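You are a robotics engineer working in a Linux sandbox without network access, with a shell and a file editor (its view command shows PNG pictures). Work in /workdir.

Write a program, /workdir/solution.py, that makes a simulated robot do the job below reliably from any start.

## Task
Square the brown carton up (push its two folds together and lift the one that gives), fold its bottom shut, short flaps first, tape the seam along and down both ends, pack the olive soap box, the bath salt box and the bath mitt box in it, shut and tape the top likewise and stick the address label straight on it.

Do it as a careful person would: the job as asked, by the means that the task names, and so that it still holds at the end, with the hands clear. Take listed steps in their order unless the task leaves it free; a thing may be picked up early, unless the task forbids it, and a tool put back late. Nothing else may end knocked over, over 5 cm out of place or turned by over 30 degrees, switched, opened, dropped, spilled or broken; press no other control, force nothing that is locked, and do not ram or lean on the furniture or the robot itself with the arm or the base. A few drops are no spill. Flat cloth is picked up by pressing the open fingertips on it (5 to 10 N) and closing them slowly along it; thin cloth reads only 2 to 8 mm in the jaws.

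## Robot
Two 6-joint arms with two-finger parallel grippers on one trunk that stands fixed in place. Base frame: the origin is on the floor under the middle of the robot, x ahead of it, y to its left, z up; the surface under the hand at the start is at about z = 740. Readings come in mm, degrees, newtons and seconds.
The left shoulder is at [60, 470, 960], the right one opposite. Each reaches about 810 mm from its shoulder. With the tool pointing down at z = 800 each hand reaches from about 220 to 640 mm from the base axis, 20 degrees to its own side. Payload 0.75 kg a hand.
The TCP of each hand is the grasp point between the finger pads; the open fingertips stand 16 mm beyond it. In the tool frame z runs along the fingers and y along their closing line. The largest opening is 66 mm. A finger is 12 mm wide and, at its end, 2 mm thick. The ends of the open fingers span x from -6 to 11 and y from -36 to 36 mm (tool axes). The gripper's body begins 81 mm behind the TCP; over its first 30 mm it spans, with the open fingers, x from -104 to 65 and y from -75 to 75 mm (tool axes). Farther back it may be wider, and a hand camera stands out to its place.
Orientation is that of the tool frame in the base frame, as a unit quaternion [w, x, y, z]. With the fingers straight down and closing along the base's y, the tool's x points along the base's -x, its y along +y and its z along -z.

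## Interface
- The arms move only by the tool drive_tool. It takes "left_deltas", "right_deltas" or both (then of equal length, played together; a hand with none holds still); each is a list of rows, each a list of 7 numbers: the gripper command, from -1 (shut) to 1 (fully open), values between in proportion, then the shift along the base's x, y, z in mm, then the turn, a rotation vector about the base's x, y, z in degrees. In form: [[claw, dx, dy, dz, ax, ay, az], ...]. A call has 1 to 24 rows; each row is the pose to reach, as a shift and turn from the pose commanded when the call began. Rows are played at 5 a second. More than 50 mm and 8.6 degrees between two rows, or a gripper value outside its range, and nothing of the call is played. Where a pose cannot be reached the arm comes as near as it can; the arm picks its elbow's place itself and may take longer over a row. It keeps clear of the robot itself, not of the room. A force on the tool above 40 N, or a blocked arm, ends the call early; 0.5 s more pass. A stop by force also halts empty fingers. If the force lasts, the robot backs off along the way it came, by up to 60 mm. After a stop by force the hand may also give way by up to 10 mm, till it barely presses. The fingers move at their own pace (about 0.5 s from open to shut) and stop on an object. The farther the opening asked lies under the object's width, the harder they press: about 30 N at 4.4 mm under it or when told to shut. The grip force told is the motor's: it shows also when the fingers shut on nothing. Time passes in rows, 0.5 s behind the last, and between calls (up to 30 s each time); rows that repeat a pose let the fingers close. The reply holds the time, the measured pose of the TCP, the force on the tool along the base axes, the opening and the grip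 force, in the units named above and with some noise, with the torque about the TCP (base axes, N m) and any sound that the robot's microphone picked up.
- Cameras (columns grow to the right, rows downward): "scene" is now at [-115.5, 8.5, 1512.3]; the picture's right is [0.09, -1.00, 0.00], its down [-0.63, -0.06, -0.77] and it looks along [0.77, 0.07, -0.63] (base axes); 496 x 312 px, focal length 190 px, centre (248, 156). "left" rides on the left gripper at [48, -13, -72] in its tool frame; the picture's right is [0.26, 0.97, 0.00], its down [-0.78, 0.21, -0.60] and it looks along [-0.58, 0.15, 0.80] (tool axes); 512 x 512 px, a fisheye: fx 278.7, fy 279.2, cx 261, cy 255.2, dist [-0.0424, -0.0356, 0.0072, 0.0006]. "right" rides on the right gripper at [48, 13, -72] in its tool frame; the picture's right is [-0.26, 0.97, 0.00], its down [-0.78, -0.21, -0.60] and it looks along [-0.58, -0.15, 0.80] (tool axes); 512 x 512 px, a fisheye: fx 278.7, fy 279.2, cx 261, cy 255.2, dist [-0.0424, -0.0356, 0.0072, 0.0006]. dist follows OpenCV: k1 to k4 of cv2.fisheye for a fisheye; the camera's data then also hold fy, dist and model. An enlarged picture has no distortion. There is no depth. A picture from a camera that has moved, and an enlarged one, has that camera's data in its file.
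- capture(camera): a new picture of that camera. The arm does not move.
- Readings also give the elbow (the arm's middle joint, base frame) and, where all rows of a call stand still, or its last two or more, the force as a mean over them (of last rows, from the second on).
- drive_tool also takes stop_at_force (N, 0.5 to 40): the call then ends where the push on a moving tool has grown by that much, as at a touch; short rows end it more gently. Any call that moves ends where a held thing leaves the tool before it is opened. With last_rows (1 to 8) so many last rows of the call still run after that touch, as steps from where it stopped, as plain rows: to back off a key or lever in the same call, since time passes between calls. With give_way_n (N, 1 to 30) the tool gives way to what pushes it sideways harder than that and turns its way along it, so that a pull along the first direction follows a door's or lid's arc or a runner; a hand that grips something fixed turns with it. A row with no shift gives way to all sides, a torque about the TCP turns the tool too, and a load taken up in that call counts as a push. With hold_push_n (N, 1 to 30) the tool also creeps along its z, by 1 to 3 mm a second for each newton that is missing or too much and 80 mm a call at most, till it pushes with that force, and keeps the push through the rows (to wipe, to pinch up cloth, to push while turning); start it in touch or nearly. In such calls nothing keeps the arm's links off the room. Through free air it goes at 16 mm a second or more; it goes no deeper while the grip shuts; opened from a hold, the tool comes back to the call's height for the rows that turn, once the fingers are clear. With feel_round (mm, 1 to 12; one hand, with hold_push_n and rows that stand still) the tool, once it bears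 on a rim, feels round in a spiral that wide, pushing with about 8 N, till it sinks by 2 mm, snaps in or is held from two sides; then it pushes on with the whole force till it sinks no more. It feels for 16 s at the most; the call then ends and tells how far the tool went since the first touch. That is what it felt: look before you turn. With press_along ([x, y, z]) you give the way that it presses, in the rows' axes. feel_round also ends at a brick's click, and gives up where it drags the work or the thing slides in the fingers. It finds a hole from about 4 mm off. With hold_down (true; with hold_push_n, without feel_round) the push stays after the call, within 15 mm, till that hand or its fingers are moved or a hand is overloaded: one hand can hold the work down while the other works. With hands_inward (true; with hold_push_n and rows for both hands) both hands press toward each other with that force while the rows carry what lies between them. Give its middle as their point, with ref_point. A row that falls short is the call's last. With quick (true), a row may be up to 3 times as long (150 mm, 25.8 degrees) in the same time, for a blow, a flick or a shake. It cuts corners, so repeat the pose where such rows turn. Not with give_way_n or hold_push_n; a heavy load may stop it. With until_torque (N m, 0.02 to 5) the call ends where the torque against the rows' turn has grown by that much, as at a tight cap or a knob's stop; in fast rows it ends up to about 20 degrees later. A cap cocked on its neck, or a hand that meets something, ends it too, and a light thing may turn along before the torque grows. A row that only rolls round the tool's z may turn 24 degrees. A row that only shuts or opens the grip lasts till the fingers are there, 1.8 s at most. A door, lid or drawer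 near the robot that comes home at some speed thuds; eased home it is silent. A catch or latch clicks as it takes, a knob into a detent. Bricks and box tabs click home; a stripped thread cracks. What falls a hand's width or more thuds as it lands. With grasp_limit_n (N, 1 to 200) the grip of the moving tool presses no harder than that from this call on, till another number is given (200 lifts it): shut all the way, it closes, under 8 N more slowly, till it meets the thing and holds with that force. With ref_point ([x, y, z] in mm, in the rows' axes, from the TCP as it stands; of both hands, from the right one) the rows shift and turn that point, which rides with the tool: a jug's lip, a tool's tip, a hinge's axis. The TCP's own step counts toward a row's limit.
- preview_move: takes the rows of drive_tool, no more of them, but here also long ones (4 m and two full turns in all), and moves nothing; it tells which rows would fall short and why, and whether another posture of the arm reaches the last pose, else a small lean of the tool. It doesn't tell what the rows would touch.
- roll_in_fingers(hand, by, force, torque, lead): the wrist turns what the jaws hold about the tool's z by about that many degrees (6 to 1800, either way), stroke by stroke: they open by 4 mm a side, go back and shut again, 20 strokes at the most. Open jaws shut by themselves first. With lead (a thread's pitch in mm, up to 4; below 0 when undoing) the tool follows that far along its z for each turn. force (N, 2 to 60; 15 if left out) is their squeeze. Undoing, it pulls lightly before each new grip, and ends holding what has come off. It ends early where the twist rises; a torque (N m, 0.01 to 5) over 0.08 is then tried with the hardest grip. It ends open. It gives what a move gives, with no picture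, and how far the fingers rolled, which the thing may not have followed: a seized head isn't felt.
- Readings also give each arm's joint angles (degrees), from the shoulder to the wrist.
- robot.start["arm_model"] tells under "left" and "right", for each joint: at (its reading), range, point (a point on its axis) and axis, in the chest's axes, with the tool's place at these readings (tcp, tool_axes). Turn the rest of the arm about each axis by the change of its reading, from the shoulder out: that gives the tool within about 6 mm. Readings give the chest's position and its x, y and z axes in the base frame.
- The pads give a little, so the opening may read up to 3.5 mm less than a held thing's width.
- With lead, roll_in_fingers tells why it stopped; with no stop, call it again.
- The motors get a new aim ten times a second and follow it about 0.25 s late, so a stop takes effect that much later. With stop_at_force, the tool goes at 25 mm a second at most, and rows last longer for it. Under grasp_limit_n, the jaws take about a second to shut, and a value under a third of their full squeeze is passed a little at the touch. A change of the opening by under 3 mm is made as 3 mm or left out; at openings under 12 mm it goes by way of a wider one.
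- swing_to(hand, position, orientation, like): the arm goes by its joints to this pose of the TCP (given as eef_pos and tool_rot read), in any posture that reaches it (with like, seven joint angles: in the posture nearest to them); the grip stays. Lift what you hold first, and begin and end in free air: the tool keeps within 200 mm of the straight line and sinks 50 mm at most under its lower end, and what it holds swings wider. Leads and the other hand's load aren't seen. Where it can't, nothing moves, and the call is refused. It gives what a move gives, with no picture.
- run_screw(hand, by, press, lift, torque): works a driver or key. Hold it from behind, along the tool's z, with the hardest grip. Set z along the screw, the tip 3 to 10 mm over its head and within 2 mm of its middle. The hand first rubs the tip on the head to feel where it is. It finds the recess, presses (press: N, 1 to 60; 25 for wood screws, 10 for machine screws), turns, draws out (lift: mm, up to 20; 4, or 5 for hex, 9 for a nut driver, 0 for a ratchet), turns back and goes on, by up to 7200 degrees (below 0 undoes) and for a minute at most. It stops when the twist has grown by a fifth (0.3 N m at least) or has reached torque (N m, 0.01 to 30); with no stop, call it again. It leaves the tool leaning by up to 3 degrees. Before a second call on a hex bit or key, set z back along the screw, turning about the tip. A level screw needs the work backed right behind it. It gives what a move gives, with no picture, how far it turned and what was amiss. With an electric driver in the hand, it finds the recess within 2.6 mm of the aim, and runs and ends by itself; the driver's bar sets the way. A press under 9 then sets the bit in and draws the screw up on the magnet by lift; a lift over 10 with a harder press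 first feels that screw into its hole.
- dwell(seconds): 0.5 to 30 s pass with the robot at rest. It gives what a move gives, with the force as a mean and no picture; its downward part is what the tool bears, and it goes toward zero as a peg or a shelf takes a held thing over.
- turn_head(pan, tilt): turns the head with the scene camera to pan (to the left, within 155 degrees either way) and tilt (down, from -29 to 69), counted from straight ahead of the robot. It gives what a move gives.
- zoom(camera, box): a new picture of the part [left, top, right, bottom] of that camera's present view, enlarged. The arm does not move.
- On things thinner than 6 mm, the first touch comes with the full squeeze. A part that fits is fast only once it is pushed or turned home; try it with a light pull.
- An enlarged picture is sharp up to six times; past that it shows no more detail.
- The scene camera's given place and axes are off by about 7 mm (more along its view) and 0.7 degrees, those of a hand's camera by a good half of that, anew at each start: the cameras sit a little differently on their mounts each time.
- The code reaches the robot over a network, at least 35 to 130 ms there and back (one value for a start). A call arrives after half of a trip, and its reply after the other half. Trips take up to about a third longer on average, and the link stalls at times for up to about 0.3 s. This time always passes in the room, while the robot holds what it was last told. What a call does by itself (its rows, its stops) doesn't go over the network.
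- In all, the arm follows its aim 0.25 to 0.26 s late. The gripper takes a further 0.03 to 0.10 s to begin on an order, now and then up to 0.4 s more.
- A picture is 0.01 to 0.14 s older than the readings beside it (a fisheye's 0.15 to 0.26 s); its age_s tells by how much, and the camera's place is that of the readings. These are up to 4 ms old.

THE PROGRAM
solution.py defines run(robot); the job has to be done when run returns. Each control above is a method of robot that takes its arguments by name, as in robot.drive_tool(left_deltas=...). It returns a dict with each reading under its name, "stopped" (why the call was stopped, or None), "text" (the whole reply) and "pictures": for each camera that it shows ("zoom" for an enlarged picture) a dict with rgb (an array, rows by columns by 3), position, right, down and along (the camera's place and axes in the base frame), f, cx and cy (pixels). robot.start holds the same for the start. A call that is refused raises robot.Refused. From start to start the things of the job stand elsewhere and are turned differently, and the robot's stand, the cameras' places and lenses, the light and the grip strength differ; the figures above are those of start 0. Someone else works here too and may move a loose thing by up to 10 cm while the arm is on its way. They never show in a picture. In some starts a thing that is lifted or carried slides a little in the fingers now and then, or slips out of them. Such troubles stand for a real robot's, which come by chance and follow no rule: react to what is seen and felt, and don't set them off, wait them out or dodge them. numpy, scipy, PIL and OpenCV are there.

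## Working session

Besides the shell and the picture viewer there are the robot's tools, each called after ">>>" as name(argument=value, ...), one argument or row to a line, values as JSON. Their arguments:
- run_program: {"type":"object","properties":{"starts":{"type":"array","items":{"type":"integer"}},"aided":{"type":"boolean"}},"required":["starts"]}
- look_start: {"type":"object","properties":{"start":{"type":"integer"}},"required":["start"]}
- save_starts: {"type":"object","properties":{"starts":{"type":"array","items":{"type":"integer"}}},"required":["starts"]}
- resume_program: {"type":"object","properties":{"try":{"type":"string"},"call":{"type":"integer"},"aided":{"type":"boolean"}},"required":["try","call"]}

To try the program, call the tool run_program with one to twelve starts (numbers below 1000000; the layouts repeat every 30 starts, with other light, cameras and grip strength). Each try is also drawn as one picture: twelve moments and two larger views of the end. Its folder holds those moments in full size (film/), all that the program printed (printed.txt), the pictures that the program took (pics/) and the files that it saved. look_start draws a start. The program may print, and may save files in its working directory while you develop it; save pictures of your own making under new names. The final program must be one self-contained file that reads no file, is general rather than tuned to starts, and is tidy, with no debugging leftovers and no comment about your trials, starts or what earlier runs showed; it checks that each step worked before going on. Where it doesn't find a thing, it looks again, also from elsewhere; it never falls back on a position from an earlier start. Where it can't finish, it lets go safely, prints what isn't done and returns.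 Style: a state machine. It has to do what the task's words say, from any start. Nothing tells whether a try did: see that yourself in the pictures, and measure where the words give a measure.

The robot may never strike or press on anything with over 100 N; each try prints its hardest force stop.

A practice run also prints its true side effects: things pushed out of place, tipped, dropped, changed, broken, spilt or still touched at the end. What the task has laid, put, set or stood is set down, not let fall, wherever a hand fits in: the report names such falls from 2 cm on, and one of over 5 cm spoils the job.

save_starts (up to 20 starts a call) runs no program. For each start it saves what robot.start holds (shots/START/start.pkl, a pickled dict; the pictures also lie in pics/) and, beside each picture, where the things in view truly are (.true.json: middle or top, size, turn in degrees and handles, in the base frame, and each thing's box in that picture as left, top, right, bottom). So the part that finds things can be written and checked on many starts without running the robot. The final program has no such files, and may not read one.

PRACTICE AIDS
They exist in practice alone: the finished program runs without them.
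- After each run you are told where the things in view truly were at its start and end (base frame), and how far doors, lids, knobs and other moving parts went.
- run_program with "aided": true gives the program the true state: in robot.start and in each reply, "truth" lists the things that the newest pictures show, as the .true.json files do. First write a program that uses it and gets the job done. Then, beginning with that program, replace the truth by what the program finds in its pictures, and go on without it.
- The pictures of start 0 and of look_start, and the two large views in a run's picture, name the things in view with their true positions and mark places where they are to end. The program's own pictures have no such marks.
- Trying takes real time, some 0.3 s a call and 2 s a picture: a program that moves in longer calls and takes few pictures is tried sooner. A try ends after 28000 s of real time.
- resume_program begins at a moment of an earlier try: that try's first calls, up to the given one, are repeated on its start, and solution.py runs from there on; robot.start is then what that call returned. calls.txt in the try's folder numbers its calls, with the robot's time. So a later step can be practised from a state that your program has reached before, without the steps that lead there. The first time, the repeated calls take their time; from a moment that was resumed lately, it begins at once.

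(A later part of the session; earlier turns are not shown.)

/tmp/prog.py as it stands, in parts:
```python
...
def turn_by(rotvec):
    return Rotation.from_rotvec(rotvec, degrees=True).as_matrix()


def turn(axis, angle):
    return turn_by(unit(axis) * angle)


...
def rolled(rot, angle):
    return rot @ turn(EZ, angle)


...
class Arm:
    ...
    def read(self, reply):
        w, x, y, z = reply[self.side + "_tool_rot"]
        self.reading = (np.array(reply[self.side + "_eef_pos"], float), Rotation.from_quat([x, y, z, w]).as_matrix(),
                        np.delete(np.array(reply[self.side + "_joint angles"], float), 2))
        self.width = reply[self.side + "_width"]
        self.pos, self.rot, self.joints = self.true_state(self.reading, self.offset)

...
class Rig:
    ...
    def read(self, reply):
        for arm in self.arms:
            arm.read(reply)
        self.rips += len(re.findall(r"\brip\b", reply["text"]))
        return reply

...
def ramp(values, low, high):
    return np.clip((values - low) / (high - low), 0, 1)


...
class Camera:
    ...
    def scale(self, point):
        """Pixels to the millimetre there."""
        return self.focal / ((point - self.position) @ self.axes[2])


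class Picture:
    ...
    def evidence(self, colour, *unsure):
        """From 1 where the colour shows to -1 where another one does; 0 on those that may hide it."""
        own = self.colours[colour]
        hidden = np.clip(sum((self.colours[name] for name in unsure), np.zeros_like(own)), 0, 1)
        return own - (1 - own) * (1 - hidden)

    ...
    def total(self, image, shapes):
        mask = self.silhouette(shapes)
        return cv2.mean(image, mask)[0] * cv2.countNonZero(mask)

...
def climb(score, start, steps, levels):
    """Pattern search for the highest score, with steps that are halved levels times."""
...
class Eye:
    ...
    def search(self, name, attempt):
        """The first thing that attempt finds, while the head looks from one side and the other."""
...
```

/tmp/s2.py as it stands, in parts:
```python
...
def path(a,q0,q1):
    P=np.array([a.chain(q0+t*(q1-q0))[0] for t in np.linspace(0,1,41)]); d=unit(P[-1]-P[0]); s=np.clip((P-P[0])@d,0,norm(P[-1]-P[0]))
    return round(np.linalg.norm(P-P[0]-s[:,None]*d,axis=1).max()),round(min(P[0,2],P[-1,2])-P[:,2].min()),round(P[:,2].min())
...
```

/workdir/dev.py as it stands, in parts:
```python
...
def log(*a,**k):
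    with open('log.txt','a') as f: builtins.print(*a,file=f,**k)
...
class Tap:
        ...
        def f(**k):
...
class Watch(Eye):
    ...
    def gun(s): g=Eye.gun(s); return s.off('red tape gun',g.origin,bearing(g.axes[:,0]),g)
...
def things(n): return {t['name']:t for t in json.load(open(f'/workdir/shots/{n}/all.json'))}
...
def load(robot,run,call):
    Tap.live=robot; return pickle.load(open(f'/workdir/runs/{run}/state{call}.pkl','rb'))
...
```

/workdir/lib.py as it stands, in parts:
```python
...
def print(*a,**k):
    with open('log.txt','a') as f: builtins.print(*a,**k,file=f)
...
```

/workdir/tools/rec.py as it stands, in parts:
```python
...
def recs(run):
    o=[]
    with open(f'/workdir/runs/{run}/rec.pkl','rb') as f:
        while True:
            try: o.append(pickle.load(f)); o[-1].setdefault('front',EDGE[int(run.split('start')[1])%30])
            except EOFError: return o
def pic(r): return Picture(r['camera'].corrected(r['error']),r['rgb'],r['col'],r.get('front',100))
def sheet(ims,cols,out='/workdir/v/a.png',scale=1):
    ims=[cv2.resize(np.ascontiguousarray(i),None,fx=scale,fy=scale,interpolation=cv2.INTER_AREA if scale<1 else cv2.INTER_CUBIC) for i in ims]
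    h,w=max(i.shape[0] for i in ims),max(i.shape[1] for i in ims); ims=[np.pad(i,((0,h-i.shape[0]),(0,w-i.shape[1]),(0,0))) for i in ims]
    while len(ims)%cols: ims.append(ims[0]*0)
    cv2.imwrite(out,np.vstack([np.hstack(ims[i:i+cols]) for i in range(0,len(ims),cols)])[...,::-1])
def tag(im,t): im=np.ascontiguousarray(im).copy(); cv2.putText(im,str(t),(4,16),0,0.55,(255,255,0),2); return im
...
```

```bash
cd /workdir; grep -n "PLATE_BIAS" src/*.py | head -3; grep -n "^def climb" -A22 src/c_eye.py; grep -n "^class Picture" -A78 src/c_eye.py; grep -n "^def gun_score" -A30 src/c_eye.py
```

```text
src/c_eye.py:271:PLATE_BIAS = 5
src/c_eye.py:425:        rough = max(range(-30, 41), key=lambda angle: outline_score(*gun.pivoted(angle).pose(arm.pos, arm.rot))) - PLATE_BIAS
149:def climb(score, start, steps, levels):
150-    """Pattern search for the highest score, with steps that are halved levels times."""
151-    best = np.array(start, float)
152-    top = score(best)
153-    for level in range(levels):
154-        for _ in range(20):
155-            origin = best
156-            for move in [*np.diag(np.asarray(steps) / 2 ** level), None]:
157-                for trial in (best + move, best - move) if move is not None else (2 * best - origin,):
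158-                    value = score(trial)
159-                    if value > top:
160-                        best, top = trial, value
161-                        break
162-            if best is origin:
163-                break
164-    return top, best
165-
166-
167-def fit_carton(picture, prior, flaps=(), wide=False):
168-    """The carton near prior, with its shear and the given flaps' angles, and the length of its edges that show."""
169-    not_tape = ramp(picture.warmth, 1.0, 0.85)
170-    evidence = picture.evidence("card", "dark", "green", "pink", "blue", "red") * not_tape
171-
46:class Picture:
47-    """A picture of the head camera. Its colours are judged against the table's, which takes out the light."""
48-
49-    def __init__(self, camera, rgb, table_colour, table_front=100.0):
50-        self.camera = camera
51-        self.tone = np.log((rgb + 4.0) / (table_colour + 4)).astype(np.float32)
52-        red, blue = self.tone[..., 0] - self.tone[..., 1], self.tone[..., 2] - self.tone[..., 1]
53-        self.light = self.tone.max(axis=2)
54-        self.warmth = red - blue
55-        grey = 1 - ramp(np.maximum(np.abs(red - 0.03), np.abs(blue - 0.03)), 0.12, 0.2)
56-        self.colours = {
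57-            "card": ramp(red, 0.08, 0.18) * ramp(-blue, 0.09, 0.19) * ramp(red, 1.1, 0.9),
58-            "red": ramp(red, 0.6, 0.8) * ramp(blue, -0.36, -0.24),
59-            "amber": ramp(red, 0.25, 0.4) * ramp(-blue, 0.33, 0.45),
60-            "green": ramp(-red, 0.15, 0.3) * ramp(-blue, 0.12, 0.27),
61-            "pink": ramp(red, 0.18, 0.3) * ramp(blue, -0.08, 0.04) * ramp(red, 0.95, 0.8),
62-            "blue": ramp(blue - red, 0.3, 0.5) * ramp(blue, 0.15, 0.3),
63-            "white": grey * ramp(self.tone.min(axis=2), 0.08, 0.22),
64-            "table": grey * ramp(red, 0.07, 0.04) * ramp(self.light, -0.8, -0.6) * ramp(self.light, 0.35, 0.25)}
65-        floor = self.silhouette([region((0, table_front + 10), (-900, 900), TABLE)])
66-        self.colours["card"] *= 1 - floor
67-        self.colours["dark"] = np.maximum((1 - self.colours["card"]) * ramp(self.light, -0.4, -0.55), floor)
68-
69-    def evidence(self, colour, *unsure):
70-        """From 1 where the colour shows to -1 where another one does; 0 on those that may hide it."""
71-        own = self.colours[colour]
72-        hidden = np.clip(sum((self.colours[name] for name in unsure), np.zeros_like(own)), 0, 1)
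73-        return own - (1 - own) * (1 - hidden)
74-
75-    def values(self, image, points):
76-        """What an image of this picture's size holds where points show; 0 outside it."""
77-        pixels = self.camera.project(points).astype(np.float32)
78-        found = cv2.remap(image, pixels.reshape(-1, pixels.shape[-2], 2), None, cv2.INTER_LINEAR)
79-        return found.reshape(points.shape[:-1] + image.shape[2:])
80-
81-    def silhouette(self, shapes):
82-        """Mask of the convex shapes, each given by its corners."""
83-        mask = np.zeros(self.light.shape, np.uint8)
84-        for shape in shapes:
85-            pixels = np.round(16 * self.camera.project(shape)).astype(np.int32)
86-            cv2.fillConvexPoly(mask, cv2.convexHull(pixels), 1, shift=4)
87-        return mask
88-
89-    def total(self, image, shapes):
90-        mask = self.silhouette(shapes)
91-        return cv2.mean(image, mask)[0] * cv2.countNonZero(mask)
92-
93-    def share(self, image, shapes):
94-        return cv2.mean(image, self.silhouette(shapes))[0]
95-
96-    def blob(self, colour, region, z):
97-        """Middle of the largest patch of a colour that lies in a region, if it is at the height z; or None."""
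98-        mask = (self.colours[colour] > 0.5) * self.silhouette([region])
99-        count, _, stats, middles = cv2.connectedComponentsWithStats(cv2.morphologyEx(mask, cv2.MORPH_CLOSE, np.ones((3, 3))))
100-        areas = stats[1:, cv2.CC_STAT_AREA] / self.camera.scale(region.mean(axis=0)) ** 2
101-        return self.camera.on_level(middles[1 + areas.argmax()], z) if count > 1 and areas.max() > 500 else None
102-
103-    @cached_property
104-    def slopes(self):
105-        """Gradients of light and of warmth, but for those round the robot's hands."""
106-        clear = cv2.erode(1 - self.colours["dark"], np.ones((5, 5)))
107-        return np.dstack([clear * cv2.Sobel(cv2.GaussianBlur(image, (0, 0), 1.2), -1, dx, 1 - dx, scale=1 / 8)
108-                          for image in (self.light, self.warmth) for dx in (1, 0)]), clear
109-
110-    def edge_support(self, faces):
111-        """How well the picture bears out those edges of the flat faces that the faces themselves do not hide."""
112-        eye = self.camera.position
113-        starts, ends = faces.reshape(-1, 3), np.roll(faces, -1, axis=1).reshape(-1, 3)
114-        points = starts[:, None] + np.linspace(0.06, 0.94, 9)[:, None] * (ends - starts)[:, None]
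115-        sides = faces[:, 1] - faces[:, 0], faces[:, 3] - faces[:, 0]
116-        frames = np.linalg.inv(np.stack([*sides, eye - faces[:, 0]], axis=2))
117-        local = np.einsum("fij,epj->epfi", frames, points - eye)
118-        reach = -1 / np.minimum(local[..., 2], -1e-9)
119-        hidden = ((reach < 0.992) & (np.abs(local[..., :2] * reach[..., None] - 0.5) < 0.5).all(axis=3)).any(axis=2)
120-        runs = self.camera.project(ends) - self.camera.project(starts)
121-        slopes, clear = (self.values(image, points) for image in self.slopes)
122-        lengths = np.linalg.norm(runs, axis=1, keepdims=True)
123-        across = np.abs(slopes[..., ::2] * runs[:, None, 1:] - slopes[..., 1::2] * runs[:, None, :1]).sum(axis=2)
124-        return np.sum(~hidden * (lengths * across / (across + 0.04 * lengths + 1e-9) - 0.3 * lengths * clear)) / 9
223:def gun_score(picture):
224-    """How well a gun at an origin and with axes covers the red of its handle and hub, and the amber of its tape."""
225-    red, amber = picture.evidence("red", "dark"), picture.evidence("amber", "dark")
226-    roll = np.maximum(red, amber)
227-
228-    def score(origin, axes):
229-        handle, hub, tape = (origin + shape @ axes.T for shape in (HANDLE_SHAPE, HUB_SHAPE, ROLL_SHAPE))
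230-        return picture.total(red, [handle, hub]) + picture.total(roll, [tape])
231-
232-    return score
233-
234-
235-def fit_gun(picture, spot):
236-    score = gun_score(picture)
237-
238-    def gun(x):
239-        axes = turn(EZ, x[2])
240-        return Gun(vec(x[0], x[1], GUN_LYING_Z) - axes @ ROLL, axes)
241-
242-    _, x = max((climb(lambda x: score(gun(x).origin, gun(x).axes), (*spot[:2], yaw), (12, 12, 8), 6) for yaw in (0, -25, 25, -50, 50)),
243-               key=lambda fit: fit[0])
244-    found = gun(x)
245-    handle, hub = (found.origin + shape @ found.axes.T for shape in (HANDLE_SHAPE, HUB_SHAPE))
246-    return found, min(picture.share(picture.colours["red"], [hub]), 1 + picture.share(np.minimum(picture.evidence("red", "dark"), 0), [handle]))
247-
248-
249-def fit_label(picture, spot):
250-    evidence = cv2.morphologyEx(picture.evidence("white"), cv2.MORPH_CLOSE, np.ones((7, 7)))
251-
252-    def label(x):
253-        return Label(vec(x[0], x[1], spot[2]), heading(x[2]))
```

```bash
cd /workdir; cat > tools/evalgun.py <<'E'
import sys; sys.path.insert(0,'/workdir/tools')
from rec import *
import os,multiprocessing as mp
def data():
    o=[]
    for d in sorted(glob.glob('/workdir/runs/08[0135]_*')+glob.glob('/workdir/runs/09*')):
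        R=os.path.basename(d)
        if not os.path.exists(d+'/rec.pkl'): continue
        L=open(d+'/log.txt').read()
        for r in recs(R):
            if r['kind']!='held gun': continue
            t=[t for t in r['truth'] if t['name']=='red tape gun']
            m=re.search(rf"\[{r['call']}\].* w(\d+\.\d)",L)
            if t and m and abs(r['axes'][2,0])>0.93: r.update(R=R,t=t[0],w=float(m[1])); r.pop('truth'); o.append(r)
    return o
if __name__=='__main__':
    D=data(); pickle.dump(D,open('/tmp/gun.pkl','wb')); print(len(D),Counter(r['state'] for r in D)); print(D[0]['t'])
E
python3 tools/evalgun.py; nproc
cat > /tmp/a.py <<'E'
import sys; sys.path.insert(0,'/workdir/tools')
from rec import *
D=pickle.load(open('/tmp/gun.pkl','rb')); ims=[]
for r in [D[i] for i in (3,40,90,len(D)-1)]:
    p=pic(r); ims+= [tag(r['rgb'][:,130:370],r['R'][4:]+' '+r['state'][:8])]
    ims+=[np.dstack([p.colours['red'],p.colours['amber'],ramp(p.warmth,0.8,1.1)])[:,130:370].__mul__(255).astype(np.uint8)]
sheet(ims,4,scale=1.4)
E
python3 /tmp/a.py
```

```text
328 Counter({'tape_first_end': 126, 'tape_seam': 93, 'take_gun': 74, 'cut_tape': 31, 'ready': 4})
{'name': 'red tape gun', 'centre': [573.0, -114.0, 1077.0], 'size': [307.0, 125.0, 58.0], 'yaw': 0.0, 'tilt': 92, 'foot_top_z': [918.0, 1235.0], 'handles': [[550.0, -106.0, 1168.0]], 'call': 245}
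2
```

View /workdir/v/a.png

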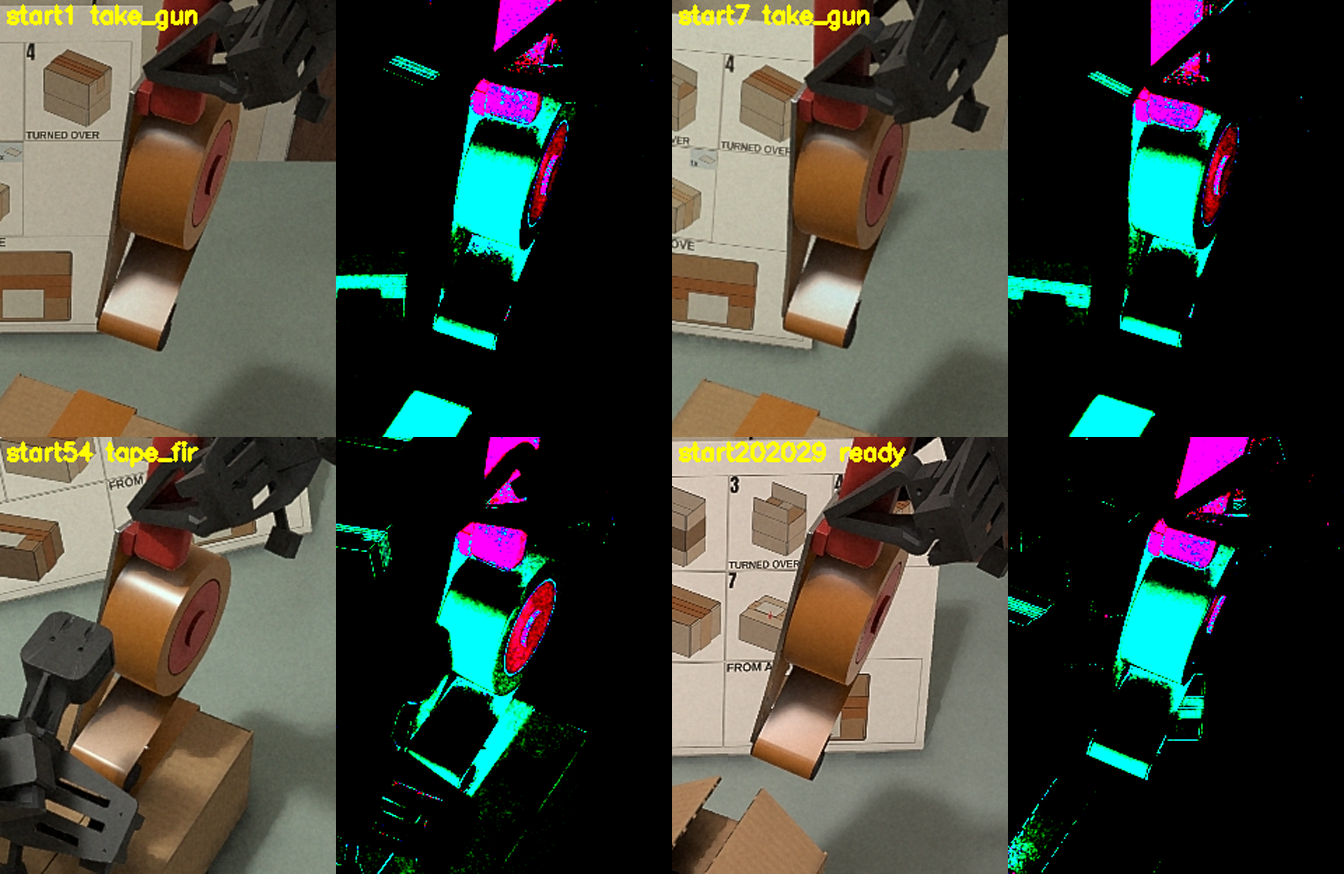

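```bash
cd /workdir; cat > /tmp/g.py <<'E'
import sys; sys.path.insert(0,'/workdir/tools')
from rec import *
import multiprocessing as mp
D=[r for r in pickle.load(open('/tmp/gun.pkl','rb')) if r['state']!='tape_seam' or True]
BLOCK=np.array([(x,y,z) for x in(-48,-29) for y in(-28,-8) for z in(-25,-14)])
PLATE=np.array([(x,y,z) for x,y in((-45,-30),(-45,0),(35,30),(140,-30),(144,-58)) for z in(-29,-25)])
def true_pose(r):
    t=r['t']; o=vec(*t['centre']); h=vec(*t['handles'][0]); A=r['axes']
    def res(x): B=turn_by(x)@A; return [*(o+B@vec(-92,-18,0)-h),2*(np.degrees(np.arccos(B[2,2]))-t['tilt']),x[2]*.3]
    return o,turn_by(least_squares(res,np.zeros(3)).x)@A
def pose(r,x,pry=0):
    g=r['gun']; g=replace(g,hand_rot=turn(EY,-x[0])@g.hand_rot,hand_pos=g.hand_pos-vec(x[1],0,x[2]))
    return g.pose(r['pos'],rolled(r['rot'],pry))
def fit(r,wr=3,wa=1):
    p=pic(r); red,amber=p.evidence('red','dark'),p.evidence('amber','dark'); tape=2*ramp(p.warmth,.8,1.1)-1
    roll=np.maximum(red,amber); s=p.camera.scale(r['origin'])**2
    def score(x,pry):
        o,A=pose(r,x,pry); f=lambda S:o+S@A.T
        return (p.total(red,[f(HANDLE_SHAPE),f(BLOCK)])+wa*p.total(roll,[f(ROLL_SHAPE+SH*EZ)])+wr*p.total(tape,[f(ROLLER_FRONT)]))/s
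    a=max(r['w']-22,0)*4.6
    best=max((climb(lambda x:score(x,pry),st,(4,6,6),4)+(pry,) for pry in {a,-a} for st in((0,0,0),(14,0,0),(0,12,0),(-5,0,-18))),key=lambda f:f[0])
    o,A=pose(r,best[1],best[2]); area=p.total(tape,[o+ROLLER_FRONT@A.T])/s
    to,tA=true_pose(r); B=r['axes']
    return (*(B.T@(o+A@ROLLER-to-tA@ROLLER)),np.degrees(np.arccos(A[2,2]))-r['t']['tilt'],*(B.T@(r['origin']+B@ROLLER-to-tA@ROLLER)),area,best[0],*best[1],best[2])
def job(a): return fit(D[a[0]],*a[1])
if __name__=='__main__':
  for SH,args in eval(sys.argv[1]):
    with mp.Pool(2) as P: E=np.array(P.map(job,[(i,args) for i in range(len(D))]))
    print(SH,args); pickle.dump(E,open('/tmp/E.pkl','wb'))
    for st in ('take_gun','tape_first_end','tape_seam','cut_tape'):
        for nm,sel in (('seen',E[:,7]>150),('hid',E[:,7]<=150)):
            e=E[np.array([r['state']==st for r in D])&sel]
            if len(e): print(f'{st[:10]:10} {nm} {len(e):3} med',np.median(e[:,:4],0),'sd',e[:,:4].std(0),'max',np.abs(e[:,:4]-np.median(e[:,:4],0)).max(0),'| unfit med',np.median(e[:,4:7],0),'sd',e[:,4:7].std(0))
E
time python3 /tmp/g.py "[(0,(3,1)),(0,(3,0.3))]"
```

```text
0 (3, 1)
take_gun   seen  73 med [ 1.6  3.7 -6.1  1.3] sd [2.4 2.9 3.4 0.7] max [ 8.   8.3 10.8  1.4] | unfit med [3.5 3.7 4.7] sd [ 1.4  2.9 13.7]
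take_gun   hid   1 med [ 2.   6.5 -7.8  2.7] sd [0. 0. 0. 0.] max [0. 0. 0. 0.] | unfit med [ 2.3  6.5 11.3] sd [0. 0. 0.]
tape_first seen  93 med [ 2.9  4.6 -7.4  1.5] sd [4.3 4.9 3.7 0.8] max [12.2 12.  10.3  2. ] | unfit med [0.8 4.6 0.3] sd [1.9 7.  9.4]
tape_first hid  33 med [  4.2   9.1 -14.4   3.2] sd [5.1 6.  5.6 1.4] max [20.1 16.5 12.3  3.6] | unfit med [ 1.4 11.3  4.7] sd [ 4.2 11.3 10.8]
tape_seam  seen  88 med [ 7.4  7.6 -3.1  0.4] sd [4.5 4.5 4.6 1. ] max [19.7  9.9 17.2  4.3] | unfit med [1.3 7.8 0.2] sd [1.7 6.6 8.5]
tape_seam  hid   5 med [ 5.9  7.1  3.7 -1.5] sd [11.6  6.9  3.1  0.7] max [21.3 11.1  6.4  1.2] | unfit med [ 0.1  7.1 15.5] sd [ 2.6 15.3  5.3]
cut_tape   seen  31 med [ 4.2  7.6 -6.9  1.6] sd [3.  3.8 3.7 0.6] max [ 9.5 10.2  9.5  1.3] | unfit med [-1.1  7.6 15.3] sd [4.6 4.  6.3]
0 (3, 0.3)
take_gun   seen  74 med [ 2.   3.8 -1.   0.1] sd [2.2 2.9 3.3 0.4] max [6.6 8.4 9.8 1.2] | unfit med [3.5 3.8 4.8] sd [ 1.4  2.9 13.6]
tape_first seen 103 med [ 3.7  4.7 -3.1  0.4] sd [4.  7.1 3.7 0.7] max [10.7 52.8  7.9  3.6] | unfit med [0.8 4.9 2.4] sd [2.3 7.3 9.8]
tape_first hid  23 med [ 5.1 11.  -9.6  1.8] sd [5.  9.8 6.7 1.7] max [11.3 32.3 12.3  3.7] | unfit med [ 1.9 11.3  2.4] sd [ 4.  12.1 10.4]
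tape_seam  seen  90 med [ 6.7  7.6 -3.7  0.6] sd [3.8 4.5 3.4 0.6] max [10.2 10.8 10.5  2.2] | unfit med [1.3 7.8 0.4] sd [1.8 6.3 8.7]
tape_seam  hid   3 med [-9.7 -0.4  2.6 -1. ] sd [4.3 1.4 0.9 0.3] max [5.7 1.9 1.2 0.5] | unfit med [  0.1 -14.3  19.9] sd [0.2 1.8 3.8]
cut_tape   seen  31 med [ 4.8  7.6 -2.7  0.5] sd [3.3 3.8 3.1 0.4] max [10.9 10.2  6.9  0.8] | unfit med [-1.1  7.6 15.3] sd [4.6 4.  6.3]
real	0m31.179s
user	0m58.661s
sys	0m2.011s
```

```bash
cd /workdir; python3 - <<'E'
import sys; sys.path.insert(0,'/workdir/tools')
from rec import *
print(np.mean([turn(EZ,t['yaw']).T@(vec(*t['handles'][0])-t['centre']) for n in range(30) for t in [things(n)['red tape gun']]],0))
E
python3 - <<'E'
s=open('/tmp/g.py').read()
s=s.replace("tape=2*ramp(p.warmth,.8,1.1)-1","own=ramp(p.warmth,.8,1.1); tape=own-(1-own)*(1-p.colours['dark'])")
s=s.replace("[f(ROLL_SHAPE+SH*EZ)]","[f(ROLL_SHAPE)]+[f(PLATE)]*SH").replace("vec(-92,-18,0)","HP").replace("def true_pose","HP=np.mean([turn(EZ,t['yaw']).T@(vec(*t['handles'][0])-t['centre']) for n in range(30) for t in [things(n)['red tape gun']]],0)\ndef true_pose")
s=s.replace("    print(SH,args);","""    for R in {r['R'] for r in D}:
        m=np.array([r['R']==R for r in D]); E[m,1]-=np.median(E[m,1]); E[m,2]-=np.median(E[m,2]-np.median(E[:,2]))
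    print(SH,args);""")
s=s.replace("'| unfit med',np.median(e[:,4:7],0),'sd',e[:,4:7].std(0)","''")
open('/tmp/g.py','w').write(s)
E
python3 /tmp/g.py "[(0,(3,0.3)),(1,(3,0.3)),(1,(2,0.6)),(0,(2,0.1))]"
```

```text
[-93.5 -17.5   0. ]
0 (3, 0.3)
take_gun   seen  74 med [ 1.6 -2.5 -1.1  0.1] sd [2.2 2.3 2.9 0.5] max [ 6.6  7.1 11.5  1.3] 
tape_first seen 105 med [ 3.2 -0.4 -3.3  0.4] sd [3.9 6.  2.9 0.7] max [10.7 48.1  7.9  3.6] 
tape_first hid  21 med [  4.    1.7 -12.6   2.3] sd [5.4 4.  7.7 2.1] max [13.2 10.6 17.4  5.2] 
tape_seam  seen  91 med [ 6.2  1.3 -3.   0.5] sd [4.3 2.3 2.  0.7] max [18.5  9.   6.   2.2] 
tape_seam  hid   2 med [-10.4  -7.7   3.4  -1.1] sd [5.3 1.7 0.6 0.1] max [5.3 1.7 0.6 0.1] 
cut_tape   seen  31 med [ 4.3  0.4 -3.   0.5] sd [3.2 3.  1.7 0.4] max [10.9  8.4  4.1  0.8] 
1 (3, 0.3)
take_gun   seen  74 med [ 1.9 -2.5 -0.  -0.2] sd [2.2 2.3 3.2 0.5] max [ 6.9  7.1 11.   1.5] 
tape_first seen 105 med [ 3.4 -0.4 -2.3  0.2] sd [3.9 6.  2.9 0.8] max [10.4 48.2  7.7  3.7] 
tape_first hid  21 med [ 5.   2.  -7.7  2. ] sd [5.3 5.4 7.5 2. ] max [12.2 17.9 20.   5.5] 
tape_seam  seen  90 med [ 6.2  1.3 -1.6  0. ] sd [3.8 2.1 2.  0.7] max [10.7  8.2  4.6  2.2] 
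tape_seam  hid   3 med [-8.3 -7.2  9.1 -2.2] sd [5.1 1.5 0.6 0.2] max [7.4 2.  1.2 0.2] 
cut_tape   seen  31 med [ 4.6  0.4 -2.2  0.4] sd [3.3 3.  2.2 0.6] max [10.7  8.3  5.9  1.3] 
1 (2, 0.6)
take_gun   seen  74 med [ 1.9 -2.5  0.3 -0.1] sd [2.2 2.3 3.2 0.8] max [6.6 7.1 9.2 3.9] 
tape_first seen 101 med [ 3.3 -0.4 -3.6  0.6] sd [4.3 4.1 3.6 0.9] max [16.5 14.2 12.1  2.6] 
tape_first hid  25 med [ 4.9  2.  -9.1  2.6] sd [ 4.4 12.7  5.4  1.8] max [10.8 46.2 14.1  4.5] 
tape_seam  seen  90 med [ 6.8  1.3  0.9 -0.4] sd [3.8 2.1 2.7 0.8] max [9.2 8.2 7.1 2.2] 
tape_seam  hid   3 med [-3.7 -6.8 10.2 -2.5] sd [5.8 1.4 2.9 0.6] max [11.3  2.   5.6  1.2] 
cut_tape   seen  31 med [ 4.1  0.4 -1.7  0.6] sd [3.3 2.9 2.7 0.8] max [11.1  8.4  5.9  1.6] 
0 (2, 0.1)
take_gun   seen  74 med [ 1.8 -2.5 -0.4 -0. ] sd [2.1 2.3 3.  0.5] max [ 6.2  7.1 10.6  1.2] 
tape_first seen 105 med [ 3.4 -0.4 -2.7  0.2] sd [3.8 6.  2.7 0.8] max [10.4 48.1  8.9  4.3] 
tape_first hid  21 med [ 4.5  2.  -8.1  2.5] sd [4.8 5.3 6.7 1.8] max [12.4 17.5 16.2  4. ] 
tape_seam  seen  90 med [ 6.2  1.3 -3.3  0.5] sd [3.6 2.1 1.9 0.7] max [10.4  8.2  5.8  1.8] 
tape_seam  hid   3 med [-7.8 -7.3  4.8 -1.5] sd [5.1 1.5 1.3 0.3] max [8.7 2.  1.9 0.5] 
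cut_tape   seen  31 med [ 4.5  0.4 -3.   0.4] sd [3.  3.  2.2 0.5] max [10.7  8.4  5.1  1.4] 
```

```bash
cd /workdir; python3 /tmp/g.py "[(1,(0,0.3)),(0,(0,0.1)),(1,(2,0.2))]"; python3 - <<'E'
import sys; sys.path.insert(0,'/workdir/tools')
from rec import *
D=pickle.load(open('/tmp/gun.pkl','rb')); E=pickle.load(open('/tmp/E.pkl','rb'))
last=None
for R in sorted({r['R'] for r in D}):
    if R[:3] not in('083','085'): continue
    print(R[9:],' '.join(f"{'|' if r['state']=='take_gun' else ''}{e[10]:.0f}{'h'*int(e[7]<150)}" for r,e in zip(D,E) if r['R']==R)[:170])
E
```

```text
1 (0, 0.3)
take_gun   seen  50 med [ 2.1 -2.6 -1.8 -0.2] sd [2.1 2.3 4.2 1.2] max [ 4.9  7.  11.2  3.5] 
take_gun   hid  24 med [ 2.2 -2.6 -2.7  0.5] sd [2.1 2.3 4.8 1.9] max [ 4.7  7.  13.3  3.3] 
tape_first seen  73 med [ 3.4  0.  -5.1  0.8] sd [1.9 3.3 4.6 1.1] max [ 4.7  9.9 12.9  2.7] 
tape_first hid  53 med [ 3.4  2.  -7.1  2.7] sd [ 5.  14.9  4.   1.3] max [13.4 46.1  8.7  3.7] 
tape_seam  seen  66 med [ 4.8  1.   2.5 -1.1] sd [2.2 1.3 3.  0.6] max [6.4 3.2 6.7 1.5] 
tape_seam  hid  27 med [ 5.6  2.1  4.  -0.4] sd [2.8 4.7 4.1 1.2] max [ 6.3 12.  11.7  3. ] 
cut_tape   seen  26 med [ 3.9 -0.3 -2.4  0.5] sd [1.6 2.4 3.4 0.8] max [5.2 8.  9.8 1.5] 
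cut_tape   hid   5 med [ 5.2  5.7 -4.3  1.9] sd [2.1 5.  1.2 0.8] max [3.2 7.7 1.9 1.4] 
0 (0, 0.1)
take_gun   seen  66 med [ 2.1 -2.6 -2.6  0.6] sd [1.6 2.4 2.9 0.8] max [4.4 6.9 8.6 1.7] 
take_gun   hid   8 med [ 0.2 -1.6 -4.1  0.6] sd [0.7 1.3 1.3 0.4] max [1.4 2.6 3.  0.9] 
tape_first seen  81 med [ 3.  -0.5 -4.7  0.6] sd [1.6 3.2 2.6 0.8] max [5.  9.4 8.8 2.4] 
tape_first hid  45 med [ 3.9  2.4 -7.8  1.7] sd [ 4.2 12.7  3.1  1.2] max [12.5 45.8  9.2  3.7] 
tape_seam  seen  64 med [ 3.7  0.9 -1.5 -0.2] sd [1.6 1.2 3.4 0.9] max [ 3.9  2.6 12.2  3. ] 
tape_seam  hid  29 med [ 5.1  3.  -3.2  0.7] sd [1.8 4.  4.8 1.2] max [ 4.9 11.  15.7  4.1] 
cut_tape   seen  26 med [ 3.7 -0.4 -4.   0.8] sd [1.4 2.3 2.  0.5] max [4.3 8.1 4.5 1. ] 
cut_tape   hid   5 med [ 5.2  5.7 -5.7  1.6] sd [2.7 4.2 1.4 0.7] max [4.8 5.9 2.7 1.2] 
1 (2, 0.2)
take_gun   seen  74 med [ 1.9 -2.5  0.5 -0.2] sd [2.2 2.3 3.2 0.5] max [ 6.9  7.1 11.5  1.4] 
tape_first seen 104 med [ 3.4 -0.3 -2.2  0.2] sd [3.8 6.  2.9 0.8] max [10.4 48.   9.8  4.2] 
tape_first hid  22 med [ 4.3  1.9 -5.7  1.9] sd [4.4 7.2 6.5 1.8] max [12.7 22.2 20.1  5.6] 
tape_seam  seen  90 med [ 6.   1.3 -1.4  0. ] sd [3.6 2.1 2.3 0.8] max [9.8 8.2 5.4 2. ] 
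tape_seam  hid   3 med [-5.2 -6.9  9.9 -2.5] sd [5.9 1.6 0.4 0.1] max [10.5  2.3  0.7  0.2] 
cut_tape   seen  31 med [ 4.5  0.4 -1.8  0.4] sd [3.1 3.  2.2 0.6] max [10.8  8.3  5.8  1.4] 
0 |-2 0 4 3 4 5 8 |-3 -3 2 2 3 3 10
1 |-2 1 3 2 6 5 2 |1 2 5 6 7 7 6
20 |-1 2 5 2h 4 4 4 |-2 -4 4 7 5 6 14
27 |-2 0 4 4 4 5 7 |-2 3 4 4 6 4 4
54 |0 4 8 6h 8 9 13 |2 4 10 6h 14 13 13 |1 6 10 6h 12 9 15 |4 6 8 0 10 15 17 |10 |2 7 14 7h 10 14 22 |2 4 10 4h 9 13 14
59 |-4 |0 2 12 5h 11 10 10 |-2 2 8 9 8 8 8
7 |0 4 6 7 8 8 8 |-1 2 5 5 6 6 8
108281 |-3 1 3 4 5 4 3 |-1 1 3 4 4 5 13
199203 |0 1 9 8h 12 11 13 |-4 -3 2 2 2 2 4
202029 |2 12 15h |-2 |0 |1
318433 |-4 -2 3 0h 3 3 3 |-4 -4 3 4 4 4 8
595219 |-3 2h 4 4 6 6 15 |-2 1 4 4 5 5 4 |-4 -1 3 3 3 4 2
607626 |-1 0 2 2 4 3 4 |-2 -1 2 2 2 2 3
692404 |-4 -2 2 2 2 3 1 |-5 -5 0 0 1 2 4
```

```bash
cd /workdir; grep -h "miss" runs/08[35]_*/log.txt | awk '{print}' | tr -d '[]' | awk '{printf "%d ", -0.87*$2+0.5*$3}'; echo; grep -n "gun_pivot\|pivoted" -r src tools/*.py dev.py | cut -c1-110; cat tools/ed.py
```

```text
-3 0 -2 2 -2 -1 0 0 -4 1 0 0 3 0 -3 -2 -3 0 -2 0 -4 -1 -4 0 -5 1 -1 0 -1 0 -1 -1 0 -1 0 0 -1 0 -2 0 -1 0 0 18 8 -1 -2 -3 1 -1 0 -1 0 -2 -1 -3 0 -1 0 -4 1 -1 2 
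src/c_job.py:701:        pivot = self.eye.gun_pivot(self.gun, self.right)
src/c_job.py:702:        self.gun = self.gun.pivoted(pivot)
src/c_job.py:850:        rig.go(right, *(gun.pivoted(gun.pivot * (angle / 65 - 1)).tipped(angle) for angle in 
src/b_model.py:169:    def pivoted(self, angle):
src/c_eye.py:415:    def gun_pivot(self, gun, arm):
src/c_eye.py:422:            origin, axes = gun.pivoted(x[0]).pose(arm.pos, arm.rot)
src/c_eye.py:425:        rough = max(range(-30, 41), key=lambda angle: outline_score(*gun.pivoted(angle).pose(
tools/dry2.py:36:    def gun_pivot(s,g,a): return float(os.environ.get('PIV',0))-g.pivot
def sub(f,*pairs):
    f='/workdir/'+f; s=open(f).read()
    for a,b in pairs:
        if isinstance(a,tuple): i=s.index(a[0]); s=s[:i]+b+s[s.index(a[1],i):]; continue
        assert s.count(a)==1,(s.count(a),a)
        s=s.replace(a,b)
    open(f,'w').write(s)
```

```bash
cd /workdir; grep -B3 -A9 "left the tool" runs/085_start199203/log.txt | cut -c1-190 | grep -v "^  e\|^==.*place" | head -70
```

```text
== take_box @343
  salt box[345] (429,292) 46 err(3,-1) -2
  salt box[349] (429,292) 46 err(3,-1) -2
[353] drive L p(414,308,893) e[ 5.2  2.4 -8.6] F(0,0,1) w24.2 stopped in row 4 (left hand): the held thing left the tool; the commanded pose is now the measured one
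!! take box: a move was stopped (stopped in row 4 (left hand): the held thing left the tool; the commanded pose is now the measured one)
== recover @353
== review_packing @358
  wide[360] mid(360,21,790) u-29 uz=0 vz=90 th=92 B(90,90,90,90) T(0,0,0,0)  err(68,125,0) yaw-0 tilt90
== take_box @362
  salt box[364] (430,293) 48 err(2,-1) -1
  salt box[368] (431,293) 49 err(3,-1) -0
[371] drive L p(435,299,836) e[ 1.8  3.7 -1. ] F(1,0,1) w27.6 stopped in row 3 (left hand): the held thing left the tool; the commanded pose is now the measured one
!! take box: a move was stopped (stopped in row 3 (left hand): the held thing left the tool; the commanded pose is now the measured one)
== recover @371
== review_packing @376
  wide[378] mid(362,21,790) u-28 uz=0 vz=90 th=88 B(90,90,90,90) T(0,0,0,0)  err(66,128,0) yaw0 tilt90
== take_box @380
  salt box[382] (432,293) 47 err(3,-1) -1
  salt box[386] (432,293) 47 err(3,-1) -1
== set_box_in @392
  glimpse 841
--
== take_box @410
  mitt box[412] (511,267) 226 err(4,0) -2
  mitt box[416] (510,264) 226 err(3,-3) -2
[420] drive L p(500,292,898) e[1.8 4.7 0.1] F(-2,0,-1) w8.4 stopped in row 4 (left hand): the held thing left the tool; the commanded pose is now the measured one
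!! take box: a move was stopped (stopped in row 4 (left hand): the held thing left the tool; the commanded pose is now the measured one)
== recover @420
== review_packing @423
  wide[425] mid(362,21,790) u-27 uz=0 vz=90 th=88 B(90,90,90,90) T(0,0,0,0)  err(65,128,0) yaw0 tilt90
== take_box @426
  mitt box[428] (517,282) 49 err(4,-1) -1
  mitt box[432] (517,282) 49 err(4,-1) -1
== set_box_in @441
  glimpse 714
```

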